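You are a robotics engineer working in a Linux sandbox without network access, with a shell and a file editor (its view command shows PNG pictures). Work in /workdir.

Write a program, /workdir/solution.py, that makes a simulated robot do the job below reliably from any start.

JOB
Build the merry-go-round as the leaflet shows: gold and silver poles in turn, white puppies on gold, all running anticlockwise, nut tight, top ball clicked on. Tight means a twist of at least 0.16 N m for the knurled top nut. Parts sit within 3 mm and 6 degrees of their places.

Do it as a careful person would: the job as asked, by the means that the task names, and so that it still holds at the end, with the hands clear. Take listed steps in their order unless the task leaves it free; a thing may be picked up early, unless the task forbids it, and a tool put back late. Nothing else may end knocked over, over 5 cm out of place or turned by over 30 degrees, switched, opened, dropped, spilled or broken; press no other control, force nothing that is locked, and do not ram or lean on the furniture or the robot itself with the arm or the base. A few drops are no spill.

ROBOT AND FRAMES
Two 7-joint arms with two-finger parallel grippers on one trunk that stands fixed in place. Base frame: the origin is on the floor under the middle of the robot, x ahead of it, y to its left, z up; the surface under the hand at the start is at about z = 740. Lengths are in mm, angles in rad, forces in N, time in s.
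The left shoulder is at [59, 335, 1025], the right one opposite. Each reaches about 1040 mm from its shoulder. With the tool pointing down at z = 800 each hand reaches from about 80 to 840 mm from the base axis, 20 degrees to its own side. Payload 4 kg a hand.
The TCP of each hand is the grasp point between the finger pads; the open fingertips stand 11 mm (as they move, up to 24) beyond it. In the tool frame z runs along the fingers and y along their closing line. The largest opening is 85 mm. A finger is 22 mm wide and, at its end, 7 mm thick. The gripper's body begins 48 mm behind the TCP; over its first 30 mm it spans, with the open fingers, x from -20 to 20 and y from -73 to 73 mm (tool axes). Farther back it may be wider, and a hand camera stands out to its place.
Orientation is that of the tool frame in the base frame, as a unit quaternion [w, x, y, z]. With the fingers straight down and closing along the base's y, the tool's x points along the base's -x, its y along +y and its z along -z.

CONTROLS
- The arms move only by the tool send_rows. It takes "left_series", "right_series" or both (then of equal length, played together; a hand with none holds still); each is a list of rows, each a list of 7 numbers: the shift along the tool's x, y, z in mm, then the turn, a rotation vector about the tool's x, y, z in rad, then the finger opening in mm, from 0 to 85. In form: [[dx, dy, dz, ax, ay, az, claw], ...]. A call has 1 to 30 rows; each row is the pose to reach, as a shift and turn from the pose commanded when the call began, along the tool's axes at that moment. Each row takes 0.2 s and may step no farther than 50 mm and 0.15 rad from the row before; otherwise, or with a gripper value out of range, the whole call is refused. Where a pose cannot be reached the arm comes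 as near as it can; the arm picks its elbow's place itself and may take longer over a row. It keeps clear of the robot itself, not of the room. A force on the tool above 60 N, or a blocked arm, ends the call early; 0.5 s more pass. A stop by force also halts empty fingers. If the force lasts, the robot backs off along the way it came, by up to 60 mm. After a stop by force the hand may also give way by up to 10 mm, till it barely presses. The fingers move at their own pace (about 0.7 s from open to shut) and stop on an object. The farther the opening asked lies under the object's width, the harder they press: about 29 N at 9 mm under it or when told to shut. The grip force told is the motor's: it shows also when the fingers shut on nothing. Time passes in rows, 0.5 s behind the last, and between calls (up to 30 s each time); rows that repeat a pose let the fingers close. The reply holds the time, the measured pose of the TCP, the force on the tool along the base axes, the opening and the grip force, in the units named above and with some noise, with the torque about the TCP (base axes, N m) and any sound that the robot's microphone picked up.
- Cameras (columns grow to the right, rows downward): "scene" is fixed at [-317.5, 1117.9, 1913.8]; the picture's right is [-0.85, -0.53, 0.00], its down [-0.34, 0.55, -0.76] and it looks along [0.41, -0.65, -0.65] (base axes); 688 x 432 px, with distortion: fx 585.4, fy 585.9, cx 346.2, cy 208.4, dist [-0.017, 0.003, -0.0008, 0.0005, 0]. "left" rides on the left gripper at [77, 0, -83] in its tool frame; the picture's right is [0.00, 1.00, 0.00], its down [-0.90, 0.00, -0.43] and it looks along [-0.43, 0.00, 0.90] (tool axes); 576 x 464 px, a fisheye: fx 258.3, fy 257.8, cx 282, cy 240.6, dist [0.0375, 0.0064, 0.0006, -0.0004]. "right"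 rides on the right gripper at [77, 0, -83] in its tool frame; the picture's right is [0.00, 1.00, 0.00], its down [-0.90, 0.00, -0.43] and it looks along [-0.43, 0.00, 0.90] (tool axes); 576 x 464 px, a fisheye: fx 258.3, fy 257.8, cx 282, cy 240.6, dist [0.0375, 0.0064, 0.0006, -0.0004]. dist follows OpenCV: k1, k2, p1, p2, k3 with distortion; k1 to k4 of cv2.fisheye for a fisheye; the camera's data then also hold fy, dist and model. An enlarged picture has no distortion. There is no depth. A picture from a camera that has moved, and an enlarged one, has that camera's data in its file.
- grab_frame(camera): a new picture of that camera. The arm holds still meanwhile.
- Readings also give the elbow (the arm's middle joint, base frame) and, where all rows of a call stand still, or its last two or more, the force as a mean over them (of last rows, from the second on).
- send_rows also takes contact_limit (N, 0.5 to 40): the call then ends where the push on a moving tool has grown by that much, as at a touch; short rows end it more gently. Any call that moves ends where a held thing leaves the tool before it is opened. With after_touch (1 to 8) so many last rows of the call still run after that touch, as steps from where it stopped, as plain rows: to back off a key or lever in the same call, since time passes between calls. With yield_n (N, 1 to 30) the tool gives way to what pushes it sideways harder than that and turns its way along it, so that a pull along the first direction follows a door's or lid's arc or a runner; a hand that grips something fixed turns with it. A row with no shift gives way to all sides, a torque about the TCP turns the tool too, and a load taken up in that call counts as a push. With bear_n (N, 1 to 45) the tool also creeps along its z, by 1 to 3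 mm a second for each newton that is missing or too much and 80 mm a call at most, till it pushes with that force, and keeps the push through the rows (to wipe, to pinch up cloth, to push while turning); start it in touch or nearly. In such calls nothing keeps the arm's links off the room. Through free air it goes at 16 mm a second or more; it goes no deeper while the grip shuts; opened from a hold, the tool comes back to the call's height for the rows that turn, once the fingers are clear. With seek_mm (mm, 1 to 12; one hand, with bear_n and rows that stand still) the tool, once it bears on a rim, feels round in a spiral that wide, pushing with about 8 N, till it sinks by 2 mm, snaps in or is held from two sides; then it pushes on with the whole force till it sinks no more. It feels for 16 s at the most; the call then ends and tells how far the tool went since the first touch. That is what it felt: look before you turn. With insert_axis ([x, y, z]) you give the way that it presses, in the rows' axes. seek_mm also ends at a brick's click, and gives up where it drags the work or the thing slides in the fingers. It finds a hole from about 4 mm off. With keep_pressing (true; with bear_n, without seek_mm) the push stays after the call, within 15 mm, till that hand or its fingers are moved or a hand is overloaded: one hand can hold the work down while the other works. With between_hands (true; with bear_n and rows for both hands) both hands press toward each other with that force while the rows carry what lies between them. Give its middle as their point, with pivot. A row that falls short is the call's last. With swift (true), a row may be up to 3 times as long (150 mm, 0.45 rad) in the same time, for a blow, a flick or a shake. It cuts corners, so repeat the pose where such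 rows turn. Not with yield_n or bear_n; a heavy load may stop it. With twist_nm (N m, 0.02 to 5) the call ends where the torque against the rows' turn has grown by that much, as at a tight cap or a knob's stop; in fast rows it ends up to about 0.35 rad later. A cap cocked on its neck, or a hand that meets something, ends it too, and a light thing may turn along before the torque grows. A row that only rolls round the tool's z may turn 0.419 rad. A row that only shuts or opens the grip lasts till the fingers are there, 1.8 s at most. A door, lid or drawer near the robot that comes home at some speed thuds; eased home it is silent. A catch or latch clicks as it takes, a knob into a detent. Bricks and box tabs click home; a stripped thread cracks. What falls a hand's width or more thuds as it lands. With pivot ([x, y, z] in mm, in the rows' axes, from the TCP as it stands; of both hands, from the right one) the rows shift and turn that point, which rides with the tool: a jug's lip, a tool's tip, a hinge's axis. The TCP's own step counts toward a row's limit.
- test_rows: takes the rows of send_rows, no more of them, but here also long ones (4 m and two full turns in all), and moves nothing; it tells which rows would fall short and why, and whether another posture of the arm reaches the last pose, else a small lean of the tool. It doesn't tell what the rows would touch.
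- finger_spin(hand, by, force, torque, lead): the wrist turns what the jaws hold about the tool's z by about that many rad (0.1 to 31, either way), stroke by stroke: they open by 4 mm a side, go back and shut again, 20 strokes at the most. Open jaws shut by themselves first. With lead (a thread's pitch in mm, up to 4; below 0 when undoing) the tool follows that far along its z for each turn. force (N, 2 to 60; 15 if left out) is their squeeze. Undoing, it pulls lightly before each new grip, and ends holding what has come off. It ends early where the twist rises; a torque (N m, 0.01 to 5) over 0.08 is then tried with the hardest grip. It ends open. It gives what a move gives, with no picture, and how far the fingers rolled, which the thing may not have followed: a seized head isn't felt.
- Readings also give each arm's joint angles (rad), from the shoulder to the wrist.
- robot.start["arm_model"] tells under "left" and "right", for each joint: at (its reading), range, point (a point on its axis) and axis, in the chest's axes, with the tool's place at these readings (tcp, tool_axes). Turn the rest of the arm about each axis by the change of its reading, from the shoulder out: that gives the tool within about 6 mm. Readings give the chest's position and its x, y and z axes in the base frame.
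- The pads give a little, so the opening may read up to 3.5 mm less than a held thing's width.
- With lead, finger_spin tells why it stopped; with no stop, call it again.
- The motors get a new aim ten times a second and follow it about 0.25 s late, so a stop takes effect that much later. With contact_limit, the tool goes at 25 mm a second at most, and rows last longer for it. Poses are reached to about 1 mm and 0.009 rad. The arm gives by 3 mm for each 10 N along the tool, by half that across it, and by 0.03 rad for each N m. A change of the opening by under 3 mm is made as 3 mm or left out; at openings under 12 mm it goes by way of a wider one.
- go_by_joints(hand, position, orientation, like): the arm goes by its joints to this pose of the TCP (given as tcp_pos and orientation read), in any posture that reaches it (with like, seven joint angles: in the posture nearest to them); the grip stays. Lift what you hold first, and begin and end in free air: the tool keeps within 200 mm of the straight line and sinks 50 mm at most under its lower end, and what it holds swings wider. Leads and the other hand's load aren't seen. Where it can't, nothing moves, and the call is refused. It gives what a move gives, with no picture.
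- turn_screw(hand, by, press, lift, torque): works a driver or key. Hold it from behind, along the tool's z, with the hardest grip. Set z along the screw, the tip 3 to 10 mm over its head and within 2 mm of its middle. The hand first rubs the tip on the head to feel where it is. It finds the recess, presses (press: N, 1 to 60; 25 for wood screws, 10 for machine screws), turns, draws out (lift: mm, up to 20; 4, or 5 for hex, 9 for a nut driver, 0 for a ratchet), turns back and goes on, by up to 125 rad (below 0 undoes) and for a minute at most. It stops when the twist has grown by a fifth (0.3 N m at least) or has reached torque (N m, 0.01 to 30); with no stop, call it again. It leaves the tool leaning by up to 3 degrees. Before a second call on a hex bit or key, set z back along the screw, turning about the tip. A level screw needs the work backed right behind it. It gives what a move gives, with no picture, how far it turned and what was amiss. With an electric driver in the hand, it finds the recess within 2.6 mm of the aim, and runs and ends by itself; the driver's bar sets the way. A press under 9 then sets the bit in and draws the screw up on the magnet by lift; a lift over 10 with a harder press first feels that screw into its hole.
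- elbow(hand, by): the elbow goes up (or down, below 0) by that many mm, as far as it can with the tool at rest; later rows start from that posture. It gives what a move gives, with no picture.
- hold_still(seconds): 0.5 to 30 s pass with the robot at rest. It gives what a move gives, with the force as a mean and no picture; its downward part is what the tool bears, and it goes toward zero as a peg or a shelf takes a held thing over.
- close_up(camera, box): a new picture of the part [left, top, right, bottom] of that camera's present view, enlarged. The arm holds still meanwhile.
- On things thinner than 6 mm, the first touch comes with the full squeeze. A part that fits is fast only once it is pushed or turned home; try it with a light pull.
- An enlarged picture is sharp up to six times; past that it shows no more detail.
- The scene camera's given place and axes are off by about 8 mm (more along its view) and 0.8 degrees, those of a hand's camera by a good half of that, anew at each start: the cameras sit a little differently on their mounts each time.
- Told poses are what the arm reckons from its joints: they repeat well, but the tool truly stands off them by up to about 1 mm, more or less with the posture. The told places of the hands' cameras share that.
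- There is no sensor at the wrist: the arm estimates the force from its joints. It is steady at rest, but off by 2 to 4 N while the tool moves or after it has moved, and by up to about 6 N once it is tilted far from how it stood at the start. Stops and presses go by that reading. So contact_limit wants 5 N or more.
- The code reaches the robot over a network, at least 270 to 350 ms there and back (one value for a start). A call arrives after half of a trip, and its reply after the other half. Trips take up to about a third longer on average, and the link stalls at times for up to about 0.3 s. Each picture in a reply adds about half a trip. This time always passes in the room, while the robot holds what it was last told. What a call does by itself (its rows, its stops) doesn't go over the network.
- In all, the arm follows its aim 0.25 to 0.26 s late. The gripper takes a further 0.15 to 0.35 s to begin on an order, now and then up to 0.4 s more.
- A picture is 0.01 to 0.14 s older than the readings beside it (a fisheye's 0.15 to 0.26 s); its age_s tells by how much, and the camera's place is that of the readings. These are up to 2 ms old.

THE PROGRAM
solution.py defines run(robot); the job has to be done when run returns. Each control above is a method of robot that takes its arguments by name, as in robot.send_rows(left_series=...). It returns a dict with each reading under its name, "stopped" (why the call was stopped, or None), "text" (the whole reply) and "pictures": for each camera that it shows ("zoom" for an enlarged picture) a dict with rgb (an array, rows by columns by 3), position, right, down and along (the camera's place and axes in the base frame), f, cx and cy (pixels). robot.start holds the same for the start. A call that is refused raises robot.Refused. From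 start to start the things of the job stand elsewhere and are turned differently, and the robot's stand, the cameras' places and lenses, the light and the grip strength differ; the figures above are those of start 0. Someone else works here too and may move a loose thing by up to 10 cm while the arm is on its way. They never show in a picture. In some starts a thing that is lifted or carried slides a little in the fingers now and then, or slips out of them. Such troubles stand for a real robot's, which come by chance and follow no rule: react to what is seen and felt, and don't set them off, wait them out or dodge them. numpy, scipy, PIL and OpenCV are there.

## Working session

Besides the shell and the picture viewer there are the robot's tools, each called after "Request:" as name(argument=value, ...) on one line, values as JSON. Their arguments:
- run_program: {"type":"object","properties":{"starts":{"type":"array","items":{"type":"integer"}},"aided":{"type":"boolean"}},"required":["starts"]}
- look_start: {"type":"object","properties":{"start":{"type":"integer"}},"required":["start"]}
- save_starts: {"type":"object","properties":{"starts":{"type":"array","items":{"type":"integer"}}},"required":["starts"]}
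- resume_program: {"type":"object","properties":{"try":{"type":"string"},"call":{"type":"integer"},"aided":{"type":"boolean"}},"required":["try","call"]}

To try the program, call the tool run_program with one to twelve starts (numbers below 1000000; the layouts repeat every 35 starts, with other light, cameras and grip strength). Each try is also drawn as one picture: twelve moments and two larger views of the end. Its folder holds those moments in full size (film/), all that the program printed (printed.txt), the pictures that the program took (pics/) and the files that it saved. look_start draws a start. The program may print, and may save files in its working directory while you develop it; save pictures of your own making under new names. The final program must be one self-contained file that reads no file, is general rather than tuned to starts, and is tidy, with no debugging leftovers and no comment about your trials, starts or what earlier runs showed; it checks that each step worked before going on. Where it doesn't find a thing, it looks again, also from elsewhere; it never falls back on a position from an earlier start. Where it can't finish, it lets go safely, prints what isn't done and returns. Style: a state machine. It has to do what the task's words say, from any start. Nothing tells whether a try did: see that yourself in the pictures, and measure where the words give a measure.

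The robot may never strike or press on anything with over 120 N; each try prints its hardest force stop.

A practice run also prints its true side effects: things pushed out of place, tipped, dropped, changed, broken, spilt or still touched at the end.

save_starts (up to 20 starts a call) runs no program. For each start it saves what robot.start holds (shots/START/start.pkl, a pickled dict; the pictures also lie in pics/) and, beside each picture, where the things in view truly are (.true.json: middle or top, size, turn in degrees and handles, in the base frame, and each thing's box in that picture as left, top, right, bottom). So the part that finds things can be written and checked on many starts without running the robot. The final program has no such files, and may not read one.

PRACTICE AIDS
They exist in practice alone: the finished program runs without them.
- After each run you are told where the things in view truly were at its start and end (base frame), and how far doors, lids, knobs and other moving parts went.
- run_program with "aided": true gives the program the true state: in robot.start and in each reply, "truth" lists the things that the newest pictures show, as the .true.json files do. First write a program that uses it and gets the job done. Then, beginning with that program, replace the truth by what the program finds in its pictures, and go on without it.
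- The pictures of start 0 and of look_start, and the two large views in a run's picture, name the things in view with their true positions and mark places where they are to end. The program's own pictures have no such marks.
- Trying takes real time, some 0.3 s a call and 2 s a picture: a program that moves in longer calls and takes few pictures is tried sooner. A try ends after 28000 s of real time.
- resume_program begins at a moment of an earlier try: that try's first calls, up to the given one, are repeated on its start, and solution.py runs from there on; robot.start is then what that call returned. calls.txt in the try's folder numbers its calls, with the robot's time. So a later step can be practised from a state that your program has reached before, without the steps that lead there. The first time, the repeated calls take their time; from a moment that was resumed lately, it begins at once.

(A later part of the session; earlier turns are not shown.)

View /workdir/dev/m1.png

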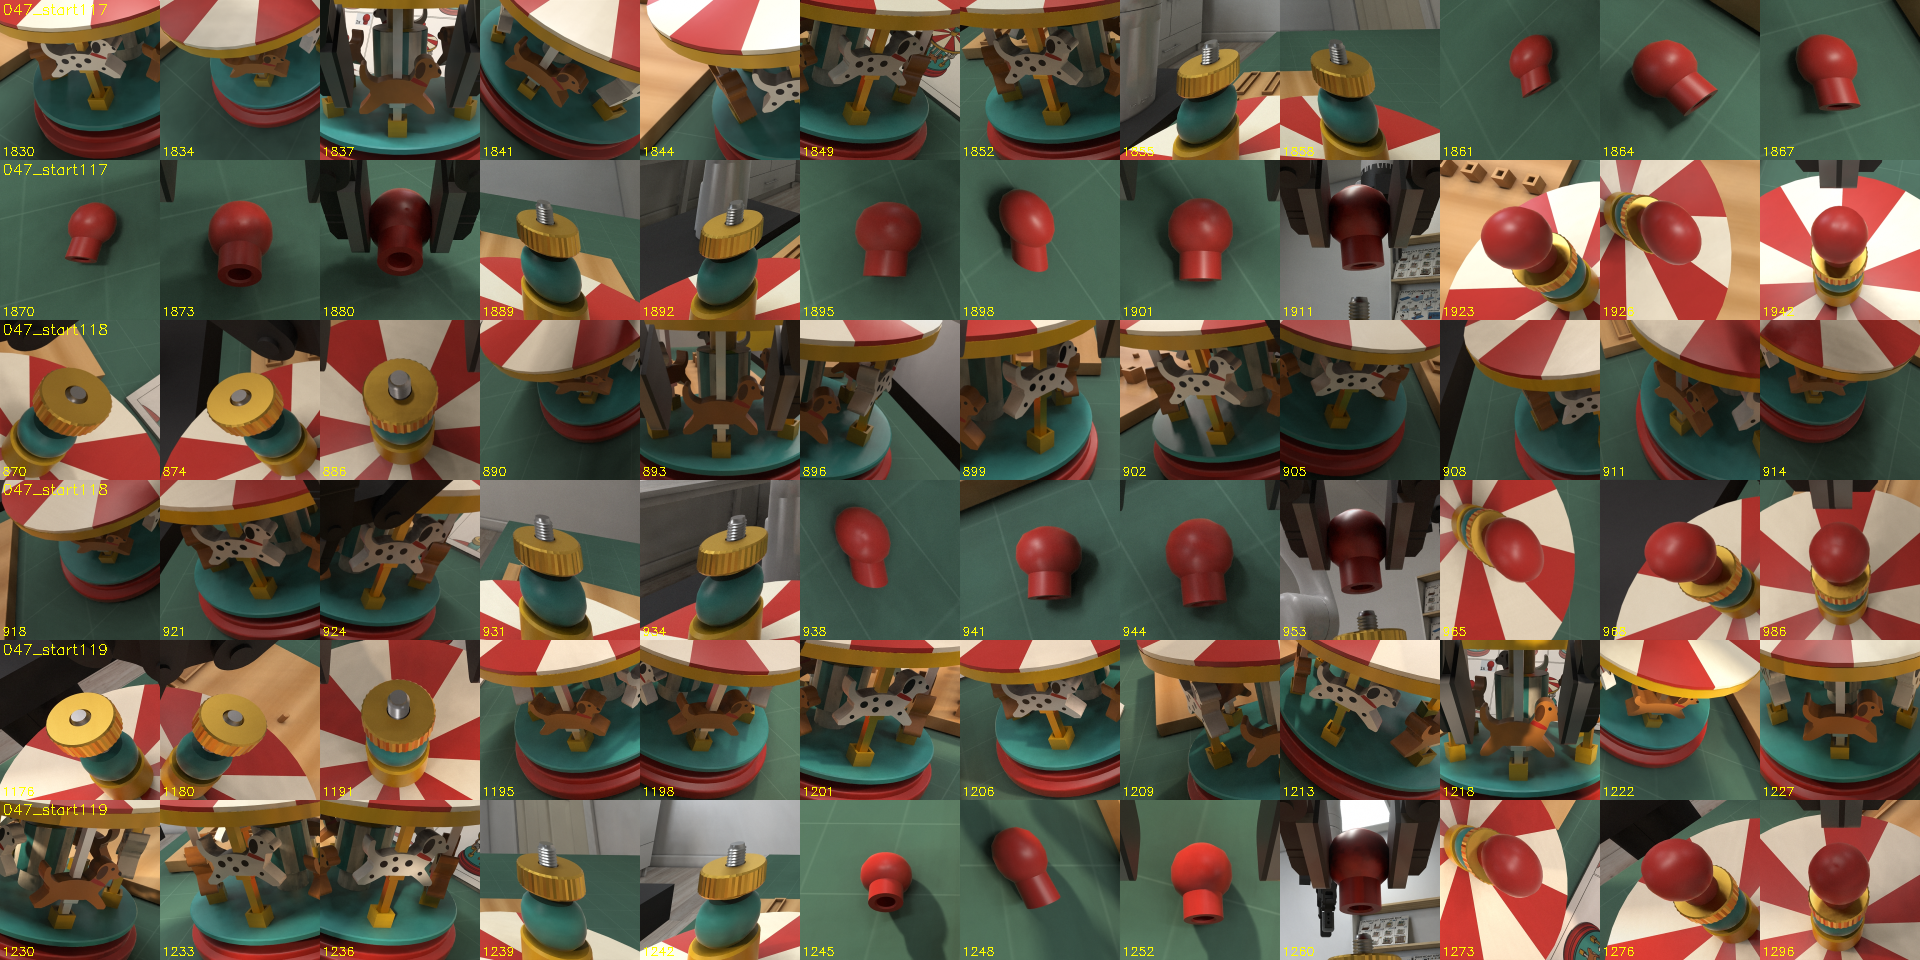

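View /workdir/runs/047_start117/film.png

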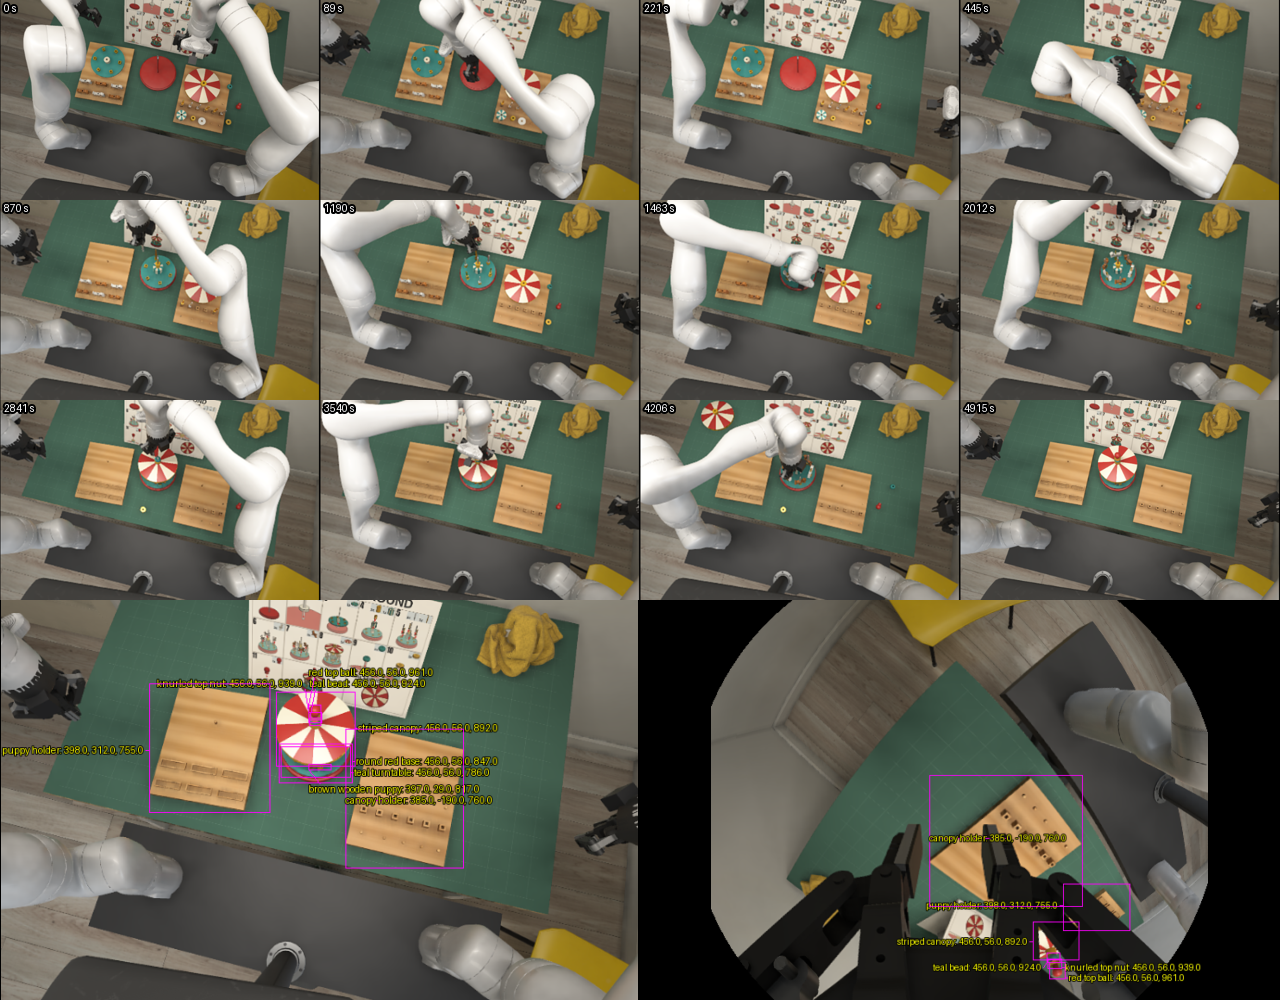

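```bash
cd /workdir/dev; cat src/10_geometry.py src/15_arm.py
```

```text
# ---------------------------------------------------------------- geometry

X, Y, Z = np.eye(3)
RED, TEAL, GOLD, WHITE, BROWN, WOOD, GREEN, PLAIN, STRIPED = range(9)


def unit(v):
    v = np.asarray(v, float)
    return v / np.maximum(np.linalg.norm(v, axis=-1, keepdims=True), 1e-9)


def turn(axis, angle):
    return Rotation.from_rotvec(np.asarray(axis, float) * angle).as_matrix()


def rotvec(R):
    return Rotation.from_matrix(R).as_rotvec()


def orthonormal(R):
    return Rotation.from_matrix(R).as_matrix()


def pose(p=(0, 0, 0), R=np.eye(3)):
    T = np.eye(4)
    T[:3, :3], T[:3, 3] = R, p
    return T


def inverse(T):
    return pose(-T[:3, :3].T @ T[:3, 3], T[:3, :3].T)


def carry(T, points):
    return np.asarray(points, float) @ T[:3, :3].T + T[:3, 3]


def shifted(T, by):
    return pose(T[:3, 3] + by, T[:3, :3])


def angle_between(a, b):
    return float(np.arccos(np.clip(unit(a) @ unit(b), -1, 1)))


def least_turn(a, b):
    """The shortest rotation that takes direction a to direction b."""
    axis = np.cross(a, b)
    if np.linalg.norm(axis) < 1e-9:
        axis = np.cross(a, X if abs(a[0]) < 0.9 else Y)
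    return turn(unit(axis), angle_between(a, b))


def heading(v):
    return float(np.arctan2(v[1], v[0]))


def wrap(angle, period=2 * np.pi):
    return (angle + period / 2) % period - period / 2


def twist(a, b):
    """By how much two poses differ about the vertical."""
    return abs(wrap(heading(a[:3, 0]) - heading(b[:3, 0])))


def flat(angle):
    return np.array([np.cos(angle), np.sin(angle), 0.0])


def thin_out(count, most):
    return np.unique(np.linspace(0, count - 1, min(count, most)).astype(int))


def steps(low, high, size):
    count = max(1, round((high - low) / size))
    return low + (np.arange(count) + 0.5) * (high - low) / count


def samples(*columns):
    return np.stack(np.broadcast_arrays(*columns), 1)


class Outline:
    """A closed polygon with its signed distance field."""
    CELL, MARGIN = 0.25, 24.0

    def __init__(self, corners):
        self.corners = np.array(corners, float)
        ahead = np.roll(self.corners, -1, axis=0)
        if (self.corners[:, 0] * ahead[:, 1] - self.corners[:, 1] * ahead[:, 0]).sum() < 0:
            self.corners = self.corners[::-1]
        self.sides = np.roll(self.corners, -1, axis=0) - self.corners
        self.normals = unit(self.sides[:, ::-1] * [1, -1])
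        self.low, self.high = self.corners.min(0) - self.MARGIN, self.corners.max(0) + self.MARGIN
        width, height = np.ceil((self.high - self.low) / self.CELL).astype(int) + 1
        mask = np.zeros((height, width), np.uint8)
        cv2.fillPoly(mask, [np.round((self.corners - self.low) / self.CELL * 16).astype(np.int32)], 1, shift=4)
        outside = cv2.distanceTransform(1 - mask, cv2.DIST_L2, 5)
        inside = cv2.distanceTransform(mask, cv2.DIST_L2, 5)
        self.field = (outside - inside + mask) * self.CELL

    def about_axis(self):
        """For the profile of a solid body: one that has no side along the axis."""
        return Outline([(r or -30, z) for r, z in self.corners]) if self.corners[:, 0].min() == 0 else self

    def distance(self, u, v):
        cu, cv = np.clip(u, self.low[0], self.high[0]), np.clip(v, self.low[1], self.high[1])
        near = self.field[((cv - self.low[1]) / self.CELL + 0.5).astype(int),
                          ((cu - self.low[0]) / self.CELL + 0.5).astype(int)]
        return near + np.hypot(u - cu, v - cv)

    def walk(self, spacing):
        """Points along the sides, each with the number of its side."""
        counts = np.maximum(1, np.round(np.linalg.norm(self.sides, axis=1) / spacing)).astype(int)
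        side = np.repeat(np.arange(len(counts)), counts)
        share = np.concatenate([(np.arange(n) + 0.5) / n for n in counts])
        return self.corners[side] + self.sides[side] * share[:, None], side


class Shape:
    """A rigid body: distance fields, edge samples and coloured surface samples.

    An edge sample is a point, its tangent and the normals of its two faces; a surface sample is a
    point and its normal.
    """

    def __init__(self, fields, edges, skin, colours):
        self.fields, self.edges, self.skin, self.colours = fields, edges, skin, colours
        points = skin[:, 0]
        self.middle, self.half = (points.max(0) + points.min(0)) / 2, (points.max(0) - points.min(0)) / 2
        self.radius = np.linalg.norm(points - self.middle, axis=1).max() + 2

    def __add__(self, other):
        return Shape(self.fields + other.fields, np.concatenate([self.edges, other.edges]),
                     np.concatenate([self.skin, other.skin]), np.concatenate([self.colours, other.colours]))

    def at(self, T):
        def move(samples):
            moved = samples @ T[:3, :3].T
            moved[:, 0] += T[:3, 3]
            return moved
        back = inverse(T)
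        return Shape([(field, frame @ back) for field, frame in self.fields],
                     move(self.edges), move(self.skin), self.colours)

    def painted(self, colour, where):
        """The same body with another colour on the surface points that `where` picks."""
        return Shape(self.fields, self.edges, self.skin, np.where(where(*self.skin[:, 0].T), colour, self.colours))

    def only(self, where):
        """The same body, to be looked for only by the edges and surface points that `where` picks."""
        return Shape(self.fields, self.edges[where(*self.edges[:, 0].T)], *[a[where(*self.skin[:, 0].T)] for a in (self.skin, self.colours)])

    def plain(self):
        """The same body, as an obstacle that is not looked for."""
        return Shape(self.fields, self.edges[:0], self.skin, np.full(len(self.skin), PLAIN))

    def distance(self, points):
        return np.min([field(carry(frame, points)) for field, frame in self.fields], axis=0)

    def hides(self, points, eye):
        """Which of the points lie behind this body, seen from the eye."""
        way = unit(eye - points)
        along = ((self.middle - points) * way).sum(1)
        miss = np.linalg.norm(points + along[:, None] * way - self.middle, axis=1)
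        hidden = np.zeros(len(points), bool)
        travelled = np.maximum(0.8, along - self.radius)
        end = np.minimum(along + self.radius, np.linalg.norm(eye - points, axis=1) - 30)
        live = np.flatnonzero((miss < self.radius) & (travelled < end))
        for step in range(30):
            if not len(live):
                break
            gap = self.distance(points[live] + way[live] * travelled[live, None])
            hidden[live] = gap < -0.3
            travelled[live] += np.maximum(gap, 0.8 + 0.1 * step)
            live = live[~hidden[live] & (travelled[live] < end[live])]
        return hidden

    def contour(self, eye, most, wanted):
        """Wanted edge points seen from the eye, the direction across each, and which ones are silhouette."""
        point, tangent, first, second = self.edges.transpose(1, 0, 2)
        sight = eye - point
        a, b = (first * sight).sum(1) > 0, (second * sight).sum(1) > 0
        crease = (first * second).sum(1) < np.cos(0.5)
        pick = np.flatnonzero((a != b) | (crease & a))
        pick = pick[wanted(point[pick])]
        pick = pick[thin_out(len(pick), 2 * most)]
        pick = pick[~self.hides(point[pick] + 0.3 * unit(first[pick] + second[pick]), eye)]
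        pick = pick[thin_out(len(pick), most)]
        across = unit(np.cross(tangent[pick], sight[pick]))
        across *= np.where((across * (first[pick] + second[pick])).sum(1) < 0, -1, 1)[:, None]
        return point[pick], across, (a != b)[pick]

    def face(self, eye, most, wanted):
        """Wanted surface points well seen from the eye, their colours, and which share of all they stand for."""
        point, normal = self.skin.transpose(1, 0, 2)
        facing = np.flatnonzero((normal * unit(eye - point)).sum(1) > 0.35)
        pick = np.random.default_rng(0).permutation(facing[wanted(point[facing])])
        share, pick = len(pick) / max(len(facing), 1), pick[:2 * most]
        pick = pick[~self.hides(point[pick] + 0.3 * normal[pick], eye)][:most]
        return point[pick], self.colours[pick], share


def lathe(profile, colour=PLAIN, spacing=2.0):
    """A body turned about z from a closed profile of (radius, height) corners."""
    outline = Outline(profile)
    section = outline.about_axis()

    def ring(vector, angles):
        return np.c_[vector[0] * np.cos(angles), vector[0] * np.sin(angles), np.full(len(angles), vector[1])]

    def spread(radius):
        return np.linspace(0, 2 * np.pi, int(max(12, 2 * np.pi * radius / spacing)), endpoint=False)

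    edges, skin = [], []
    for k, corner in enumerate(outline.corners):
        if corner[0] > 0:
            angles = spread(1.5 * corner[0])
            edges.append(np.stack([ring(corner, angles), ring((1, 0), angles + np.pi / 2),
                                   ring(outline.normals[k - 1], angles), ring(outline.normals[k], angles)], 1))
    angles = np.linspace(0, 2 * np.pi, 72, endpoint=False)
    for point, k in zip(*outline.walk(spacing / 1.5)):
        if point[0] > 0 and outline.normals[k, 0] > 0.1:
            edges.append(np.stack([ring(point, angles), ring(unit(outline.sides[k]), angles),
                                   ring(outline.normals[k], angles - np.pi / 72),
                                   ring(outline.normals[k], angles + np.pi / 72)], 1))
    for point, k in zip(*outline.walk(spacing)):
        if point[0] > 0:
            skin.append(np.stack([ring(point, spread(point[0])), ring(outline.normals[k], spread(point[0]))], 1))
    skin = np.concatenate(skin)
    return Shape([(lambda p: section.distance(np.hypot(p[:, 0], p[:, 1]), p[:, 2]), np.eye(4))],
                 np.concatenate(edges), skin, np.full(len(skin), colour))


def square(profile, colour=PLAIN, spacing=1.5):
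    """A body of square section about z from a closed profile of (half width, height) corners."""
    outline = Outline(profile)
    section = outline.about_axis()
    edges, skin = [], []
    for k, (half, z) in enumerate(outline.corners):
        if half > 0:
            (r0, z0), (r1, z1) = outline.normals[k - 1], outline.normals[k]
            edges.append(samples(samples(half, steps(-half, half, spacing / 1.5), z), Y, [r0, 0, z0], [r1, 0, z1]))
    for (half, z), k in zip(*outline.walk(spacing)):
        if half > 0:
            (dr, dz), (nr, nz) = outline.sides[k], outline.normals[k]
            edges.append(np.array([[[half, half, z], unit([dr, dr, dz]), [nr, 0, nz], [0, nr, nz]]]))
            skin.append(samples(samples(half, steps(-half, half, spacing), z), [nr, 0, nz]))
    edges, skin = (np.concatenate([np.concatenate(side) @ turn(Z, k * np.pi / 2) for k in range(4)]) for side in (edges, skin))
    return Shape([(lambda p: section.distance(np.abs(p[:, :2]).max(1), p[:, 2]), np.eye(4))],
                 edges, skin, np.full(len(skin), colour))


def prism(corners, half_width, colour=PLAIN, spacing=2.0):
    """A body drawn out along y from an outline of (x, z) corners."""
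    outline = Outline(corners)

    def lift(points, y):
        points = np.atleast_2d(points)
        return np.stack(np.broadcast_arrays(points[:, 0], y, points[:, 1]), 1)

    def field(p):
        across, along = outline.distance(p[:, 0], p[:, 2]), np.abs(p[:, 1]) - half_width
        return np.hypot(np.maximum(across, 0), np.maximum(along, 0)) + np.minimum(np.maximum(across, along), 0)

    (x0, z0), (x1, z1) = outline.corners.min(0), outline.corners.max(0)
    grid = np.stack(np.meshgrid(steps(x0, x1, spacing), steps(z0, z1, spacing)), -1).reshape(-1, 2)
    grid = grid[outline.distance(*grid.T) < 0]
    rim, side = outline.walk(spacing / 1.5)
    edges, skin = [], []
    for sign in (-1, 1):
        edges.append(samples(lift(rim, sign * half_width), lift(unit(outline.sides[side]), 0),
                             lift(outline.normals[side], 0), sign * Y))
        skin.append(samples(lift(grid, sign * half_width), sign * Y))
    for y in steps(-half_width, half_width, spacing / 1.5):
        edges.append(samples(lift(outline.corners, y), Y, lift(np.roll(outline.normals, 1, 0), 0),
                             lift(outline.normals, 0)))
    rim, side = outline.walk(spacing)
    for y in steps(-half_width, half_width, spacing):
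        skin.append(samples(lift(rim, y), lift(outline.normals[side], 0)))
    skin = np.concatenate(skin)
    return Shape([(field, np.eye(4))], np.concatenate(edges), skin, np.full(len(skin), colour))


def block(half_x, half_y, bottom, top, colour=PLAIN, spacing=2.0):
    return prism([(-half_x, bottom), (half_x, bottom), (half_x, top), (-half_x, top)], half_y, colour, spacing)


def tube(bore, radius, bottom, top, colour=PLAIN, spacing=2.0):
    return lathe([(bore, bottom), (radius, bottom), (radius, top), (bore, top)], colour, spacing)


def joined(shapes):
    return functools.reduce(Shape.__add__, shapes)
# ---------------------------------------------------------------- arms

LENS = pose([76.8, 0, -82.7], turn(Y, -np.radians(25.5)) @ turn(Z, np.pi / 2))
MARGINAL = 20.0


def tool_axes(yaw, tilt=0.0):
    """Fingers down and the camera toward the robot, then tilted (the camera rises) and turned."""
    return turn(Z, yaw) @ np.diag([-1.0, 1, -1]) @ turn(Y, tilt)


def fingertip(opening):
    """How far the fingertips stand beyond the TCP."""
    return np.sqrt(57.5 ** 2 - (opening / 2 - 5.7) ** 2) - 33


def bar(start, end, half_x, half_thickness, spacing):
    """A link with blunt ends between two (y, z) points of the tool frame."""
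    start, end = np.array([0, *start]), np.array([0, *end])
    length, t = np.linalg.norm(end - start), half_thickness
    corners = [(-t, -0.4 * t), (-0.4 * t, -t), (0.4 * t, -t), (t, -0.4 * t)]
    corners += [(-x, length - z) for x, z in corners]
    along = unit(end - start)
    return prism(corners, half_x, spacing=spacing).at(pose(start, np.column_stack([np.cross(X, along), X, along])))


@functools.cache
def gripper_body():
    palm = prism([(-20, -48), (20, -48), (41, -80), (41, -100), (-41, -100), (-41, -80)], 20, spacing=5)
    wrist = lathe([(0, -76), (20, -76), (32, -93), (39, -95), (39, -142), (46, -150), (46, -356), (0, -356)], spacing=9)
    return (palm.at(pose(R=turn(Z, np.pi / 2))) + wrist + block(12, 21, -123, -82, spacing=4).at(pose([-37, 0, 0]))
            + block(18, 17, -30, -4, spacing=5).at(LENS) + prism([(37, -128), (37, -113), (70, -98), (70, -113)], 12, spacing=6)
            + block(24, 47, -176, -128, spacing=8).at(pose([59, 0, 0])))


@functools.cache
def gripper(opening):
    """The whole hand in the tool frame, at an opening in whole mm."""
    pad, tip = opening / 2, fingertip(opening)
    knuckle = (55 + 7 * opening / 85, -63 - 24 * opening / 85)
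    finger = (block(11, 3.75, tip - 37.5, tip, spacing=2.5).at(pose([0, pad + 3.75, 0]))
              + block(9, 3, tip - 40, tip - 5, spacing=3).at(pose([0, pad + 10, 0]))
              + bar((13.2, -77), (pad + 7.5, tip - 45), 19.5, 6.5, 4)
              + bar((pad + 25.5, tip - 51), knuckle, 13.5, 6.5, 4)
              + bar((pad + 9, tip - 44), (pad + 25.5, tip - 51), 13.5, 6, 5)
              + bar((30, -83), knuckle, 13.5, 6.5, 6))
    return gripper_body() + finger + finger.at(pose(R=turn(Z, np.pi)))


class Arm:
    """The kinematics of one arm, from the robot's own model of it."""
    SWIVELS = np.radians(np.arange(-84, 85, 7.0))

    def __init__(self, model, chest):
        self.rest, (self.low, self.high) = np.array(model['at']), np.array(model['range']).T
        self.points, self.axes = carry(chest, model['point']), unit(model['axis']) @ chest[:3, :3].T
        self.tool = chest @ pose(model['tcp'], orthonormal(np.transpose(model['tool_axes'])))
        self.shoulder, elbow, wrist = self.points[1::2]
        self.side = np.sign(self.shoulder[1])
        self.columns = np.array([self.shoulder, self.shoulder * [1, -1, 1], chest[:3, 3]])[:, :2]
        self.upper, self.lower, self.hand = np.linalg.norm(np.diff([self.shoulder, elbow, wrist, self.tool[:3, 3]], axis=0), axis=1)
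        rough = self.chain(unit(elbow - self.shoulder)[None], unit(wrist - elbow)[None], self.tool)
        self.signs = np.sign((rough[0, 1:-1] * self.axes).sum(1))
        rough[0, 1:-1] = self.axes * self.signs[:, None]
        self.rest_twists = self.twists(rough)[0]

    @staticmethod
    def chain(upper, lower, tool):
        first = unit(np.cross(Z, upper))
        first *= np.where(first[:, 1:2] < 0, -1, 1)
        return np.stack(np.broadcast_arrays(Y, Z, first, upper, unit(np.cross(upper, lower)), lower,
                                            unit(np.cross(lower, tool[:3, 2])), tool[:3, 2], tool[:3, 1]), 1)

    @staticmethod
    def twists(chain):
        before, axis, after = chain[:, :-2], chain[:, 1:-1], chain[:, 2:]
        return np.arctan2((np.cross(before, after) * axis).sum(-1), (before * after).sum(-1))

    def forward(self, angles):
        """The tool's pose and the places of shoulder, elbow and wrist."""
        T, joints = np.eye(4), []
        for point, axis, angle in zip(self.points, self.axes, angles - self.rest):
            joints.append(carry(T, point))
            R = turn(axis, angle)
            T = T @ pose(point - R @ point, R)
        return T @ self.tool, np.array(joints[1::2])

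    def postures(self, T):
        """For each swivel of the elbow, joint angles near those that give the pose, and their strain.

        A posture just past the limits is MARGINAL: none is planned, but the arm may get into one and out again.
        """
        wrist = T[:3, 3] - self.hand * T[:3, 2]
        span, way = np.linalg.norm(wrist - self.shoulder), unit(wrist - self.shoulder)
        along = (span ** 2 + self.upper ** 2 - self.lower ** 2) / (2 * span)
        spare = min(self.upper + self.lower - 12 - span, np.linalg.norm(self.columns - wrist[:2], axis=1).min() - 165)
        if spare < -10 or span < self.upper - self.lower:
            return np.zeros((len(self.SWIVELS), 7)), np.full(len(self.SWIVELS), np.inf)
        up = unit(Z - way * way[2])
        out = np.outer(np.cos(self.SWIVELS), up) + np.outer(np.sin(self.SWIVELS), np.cross(way, up))
        elbow = self.shoulder + along * way + np.sqrt(self.upper ** 2 - along ** 2) * out
        twists = self.twists(self.chain(unit(elbow - self.shoulder), unit(wrist - elbow), T))
        angles = wrap(self.rest + self.signs * (twists - self.rest_twists))
        room = np.minimum(angles - self.low, self.high - angles)
        inward = self.side * (self.shoulder[1] - elbow[:, 1])
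        strain = (3 * np.exp(-room / 0.18).sum(1) + 0.6 * self.SWIVELS ** 2 + 0.1 * angles[:, 0] ** 2
                  + (np.maximum(inward, 0) / 200) ** 2)
        spare = np.min([200 * (room.min(1) - 0.09), elbow[:, 2] - 1080, np.linalg.norm(elbow[:, :2] - self.columns[2], axis=1) - 130], 0).clip(max=spare)
        return angles, np.where(spare > -10, strain + MARGINAL * (spare < 0), np.inf)

    def posture(self, poses, now=None):
        """The easiest joint angles for the first pose from which the others follow, and the strain."""
        angles, strains = zip(*map(self.postures, poses))
        strain = np.max(strains, axis=0)
        for before, after in zip(angles, angles[1:]):
            strain[np.abs(after - before)[:, 3:].max(1) > 1.6] = np.inf
        if now is not None:
            strain = strain + 0.25 * np.abs(angles[0] - now).max(1)
        return angles[0][strain.argmin()], strain.min()

    def nearest(self, T, now):
        """The joint angles for the pose that lie nearest to the present ones; the present ones, if none lie near."""
        angles, _ = self.postures(T)
        usable = ((angles > self.low) & (angles < self.high)).all(1)
        gap = np.where(usable, np.abs(angles - now).max(1), np.inf)
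        return angles[gap.argmin()] if gap.min() < 1.4 else now
```

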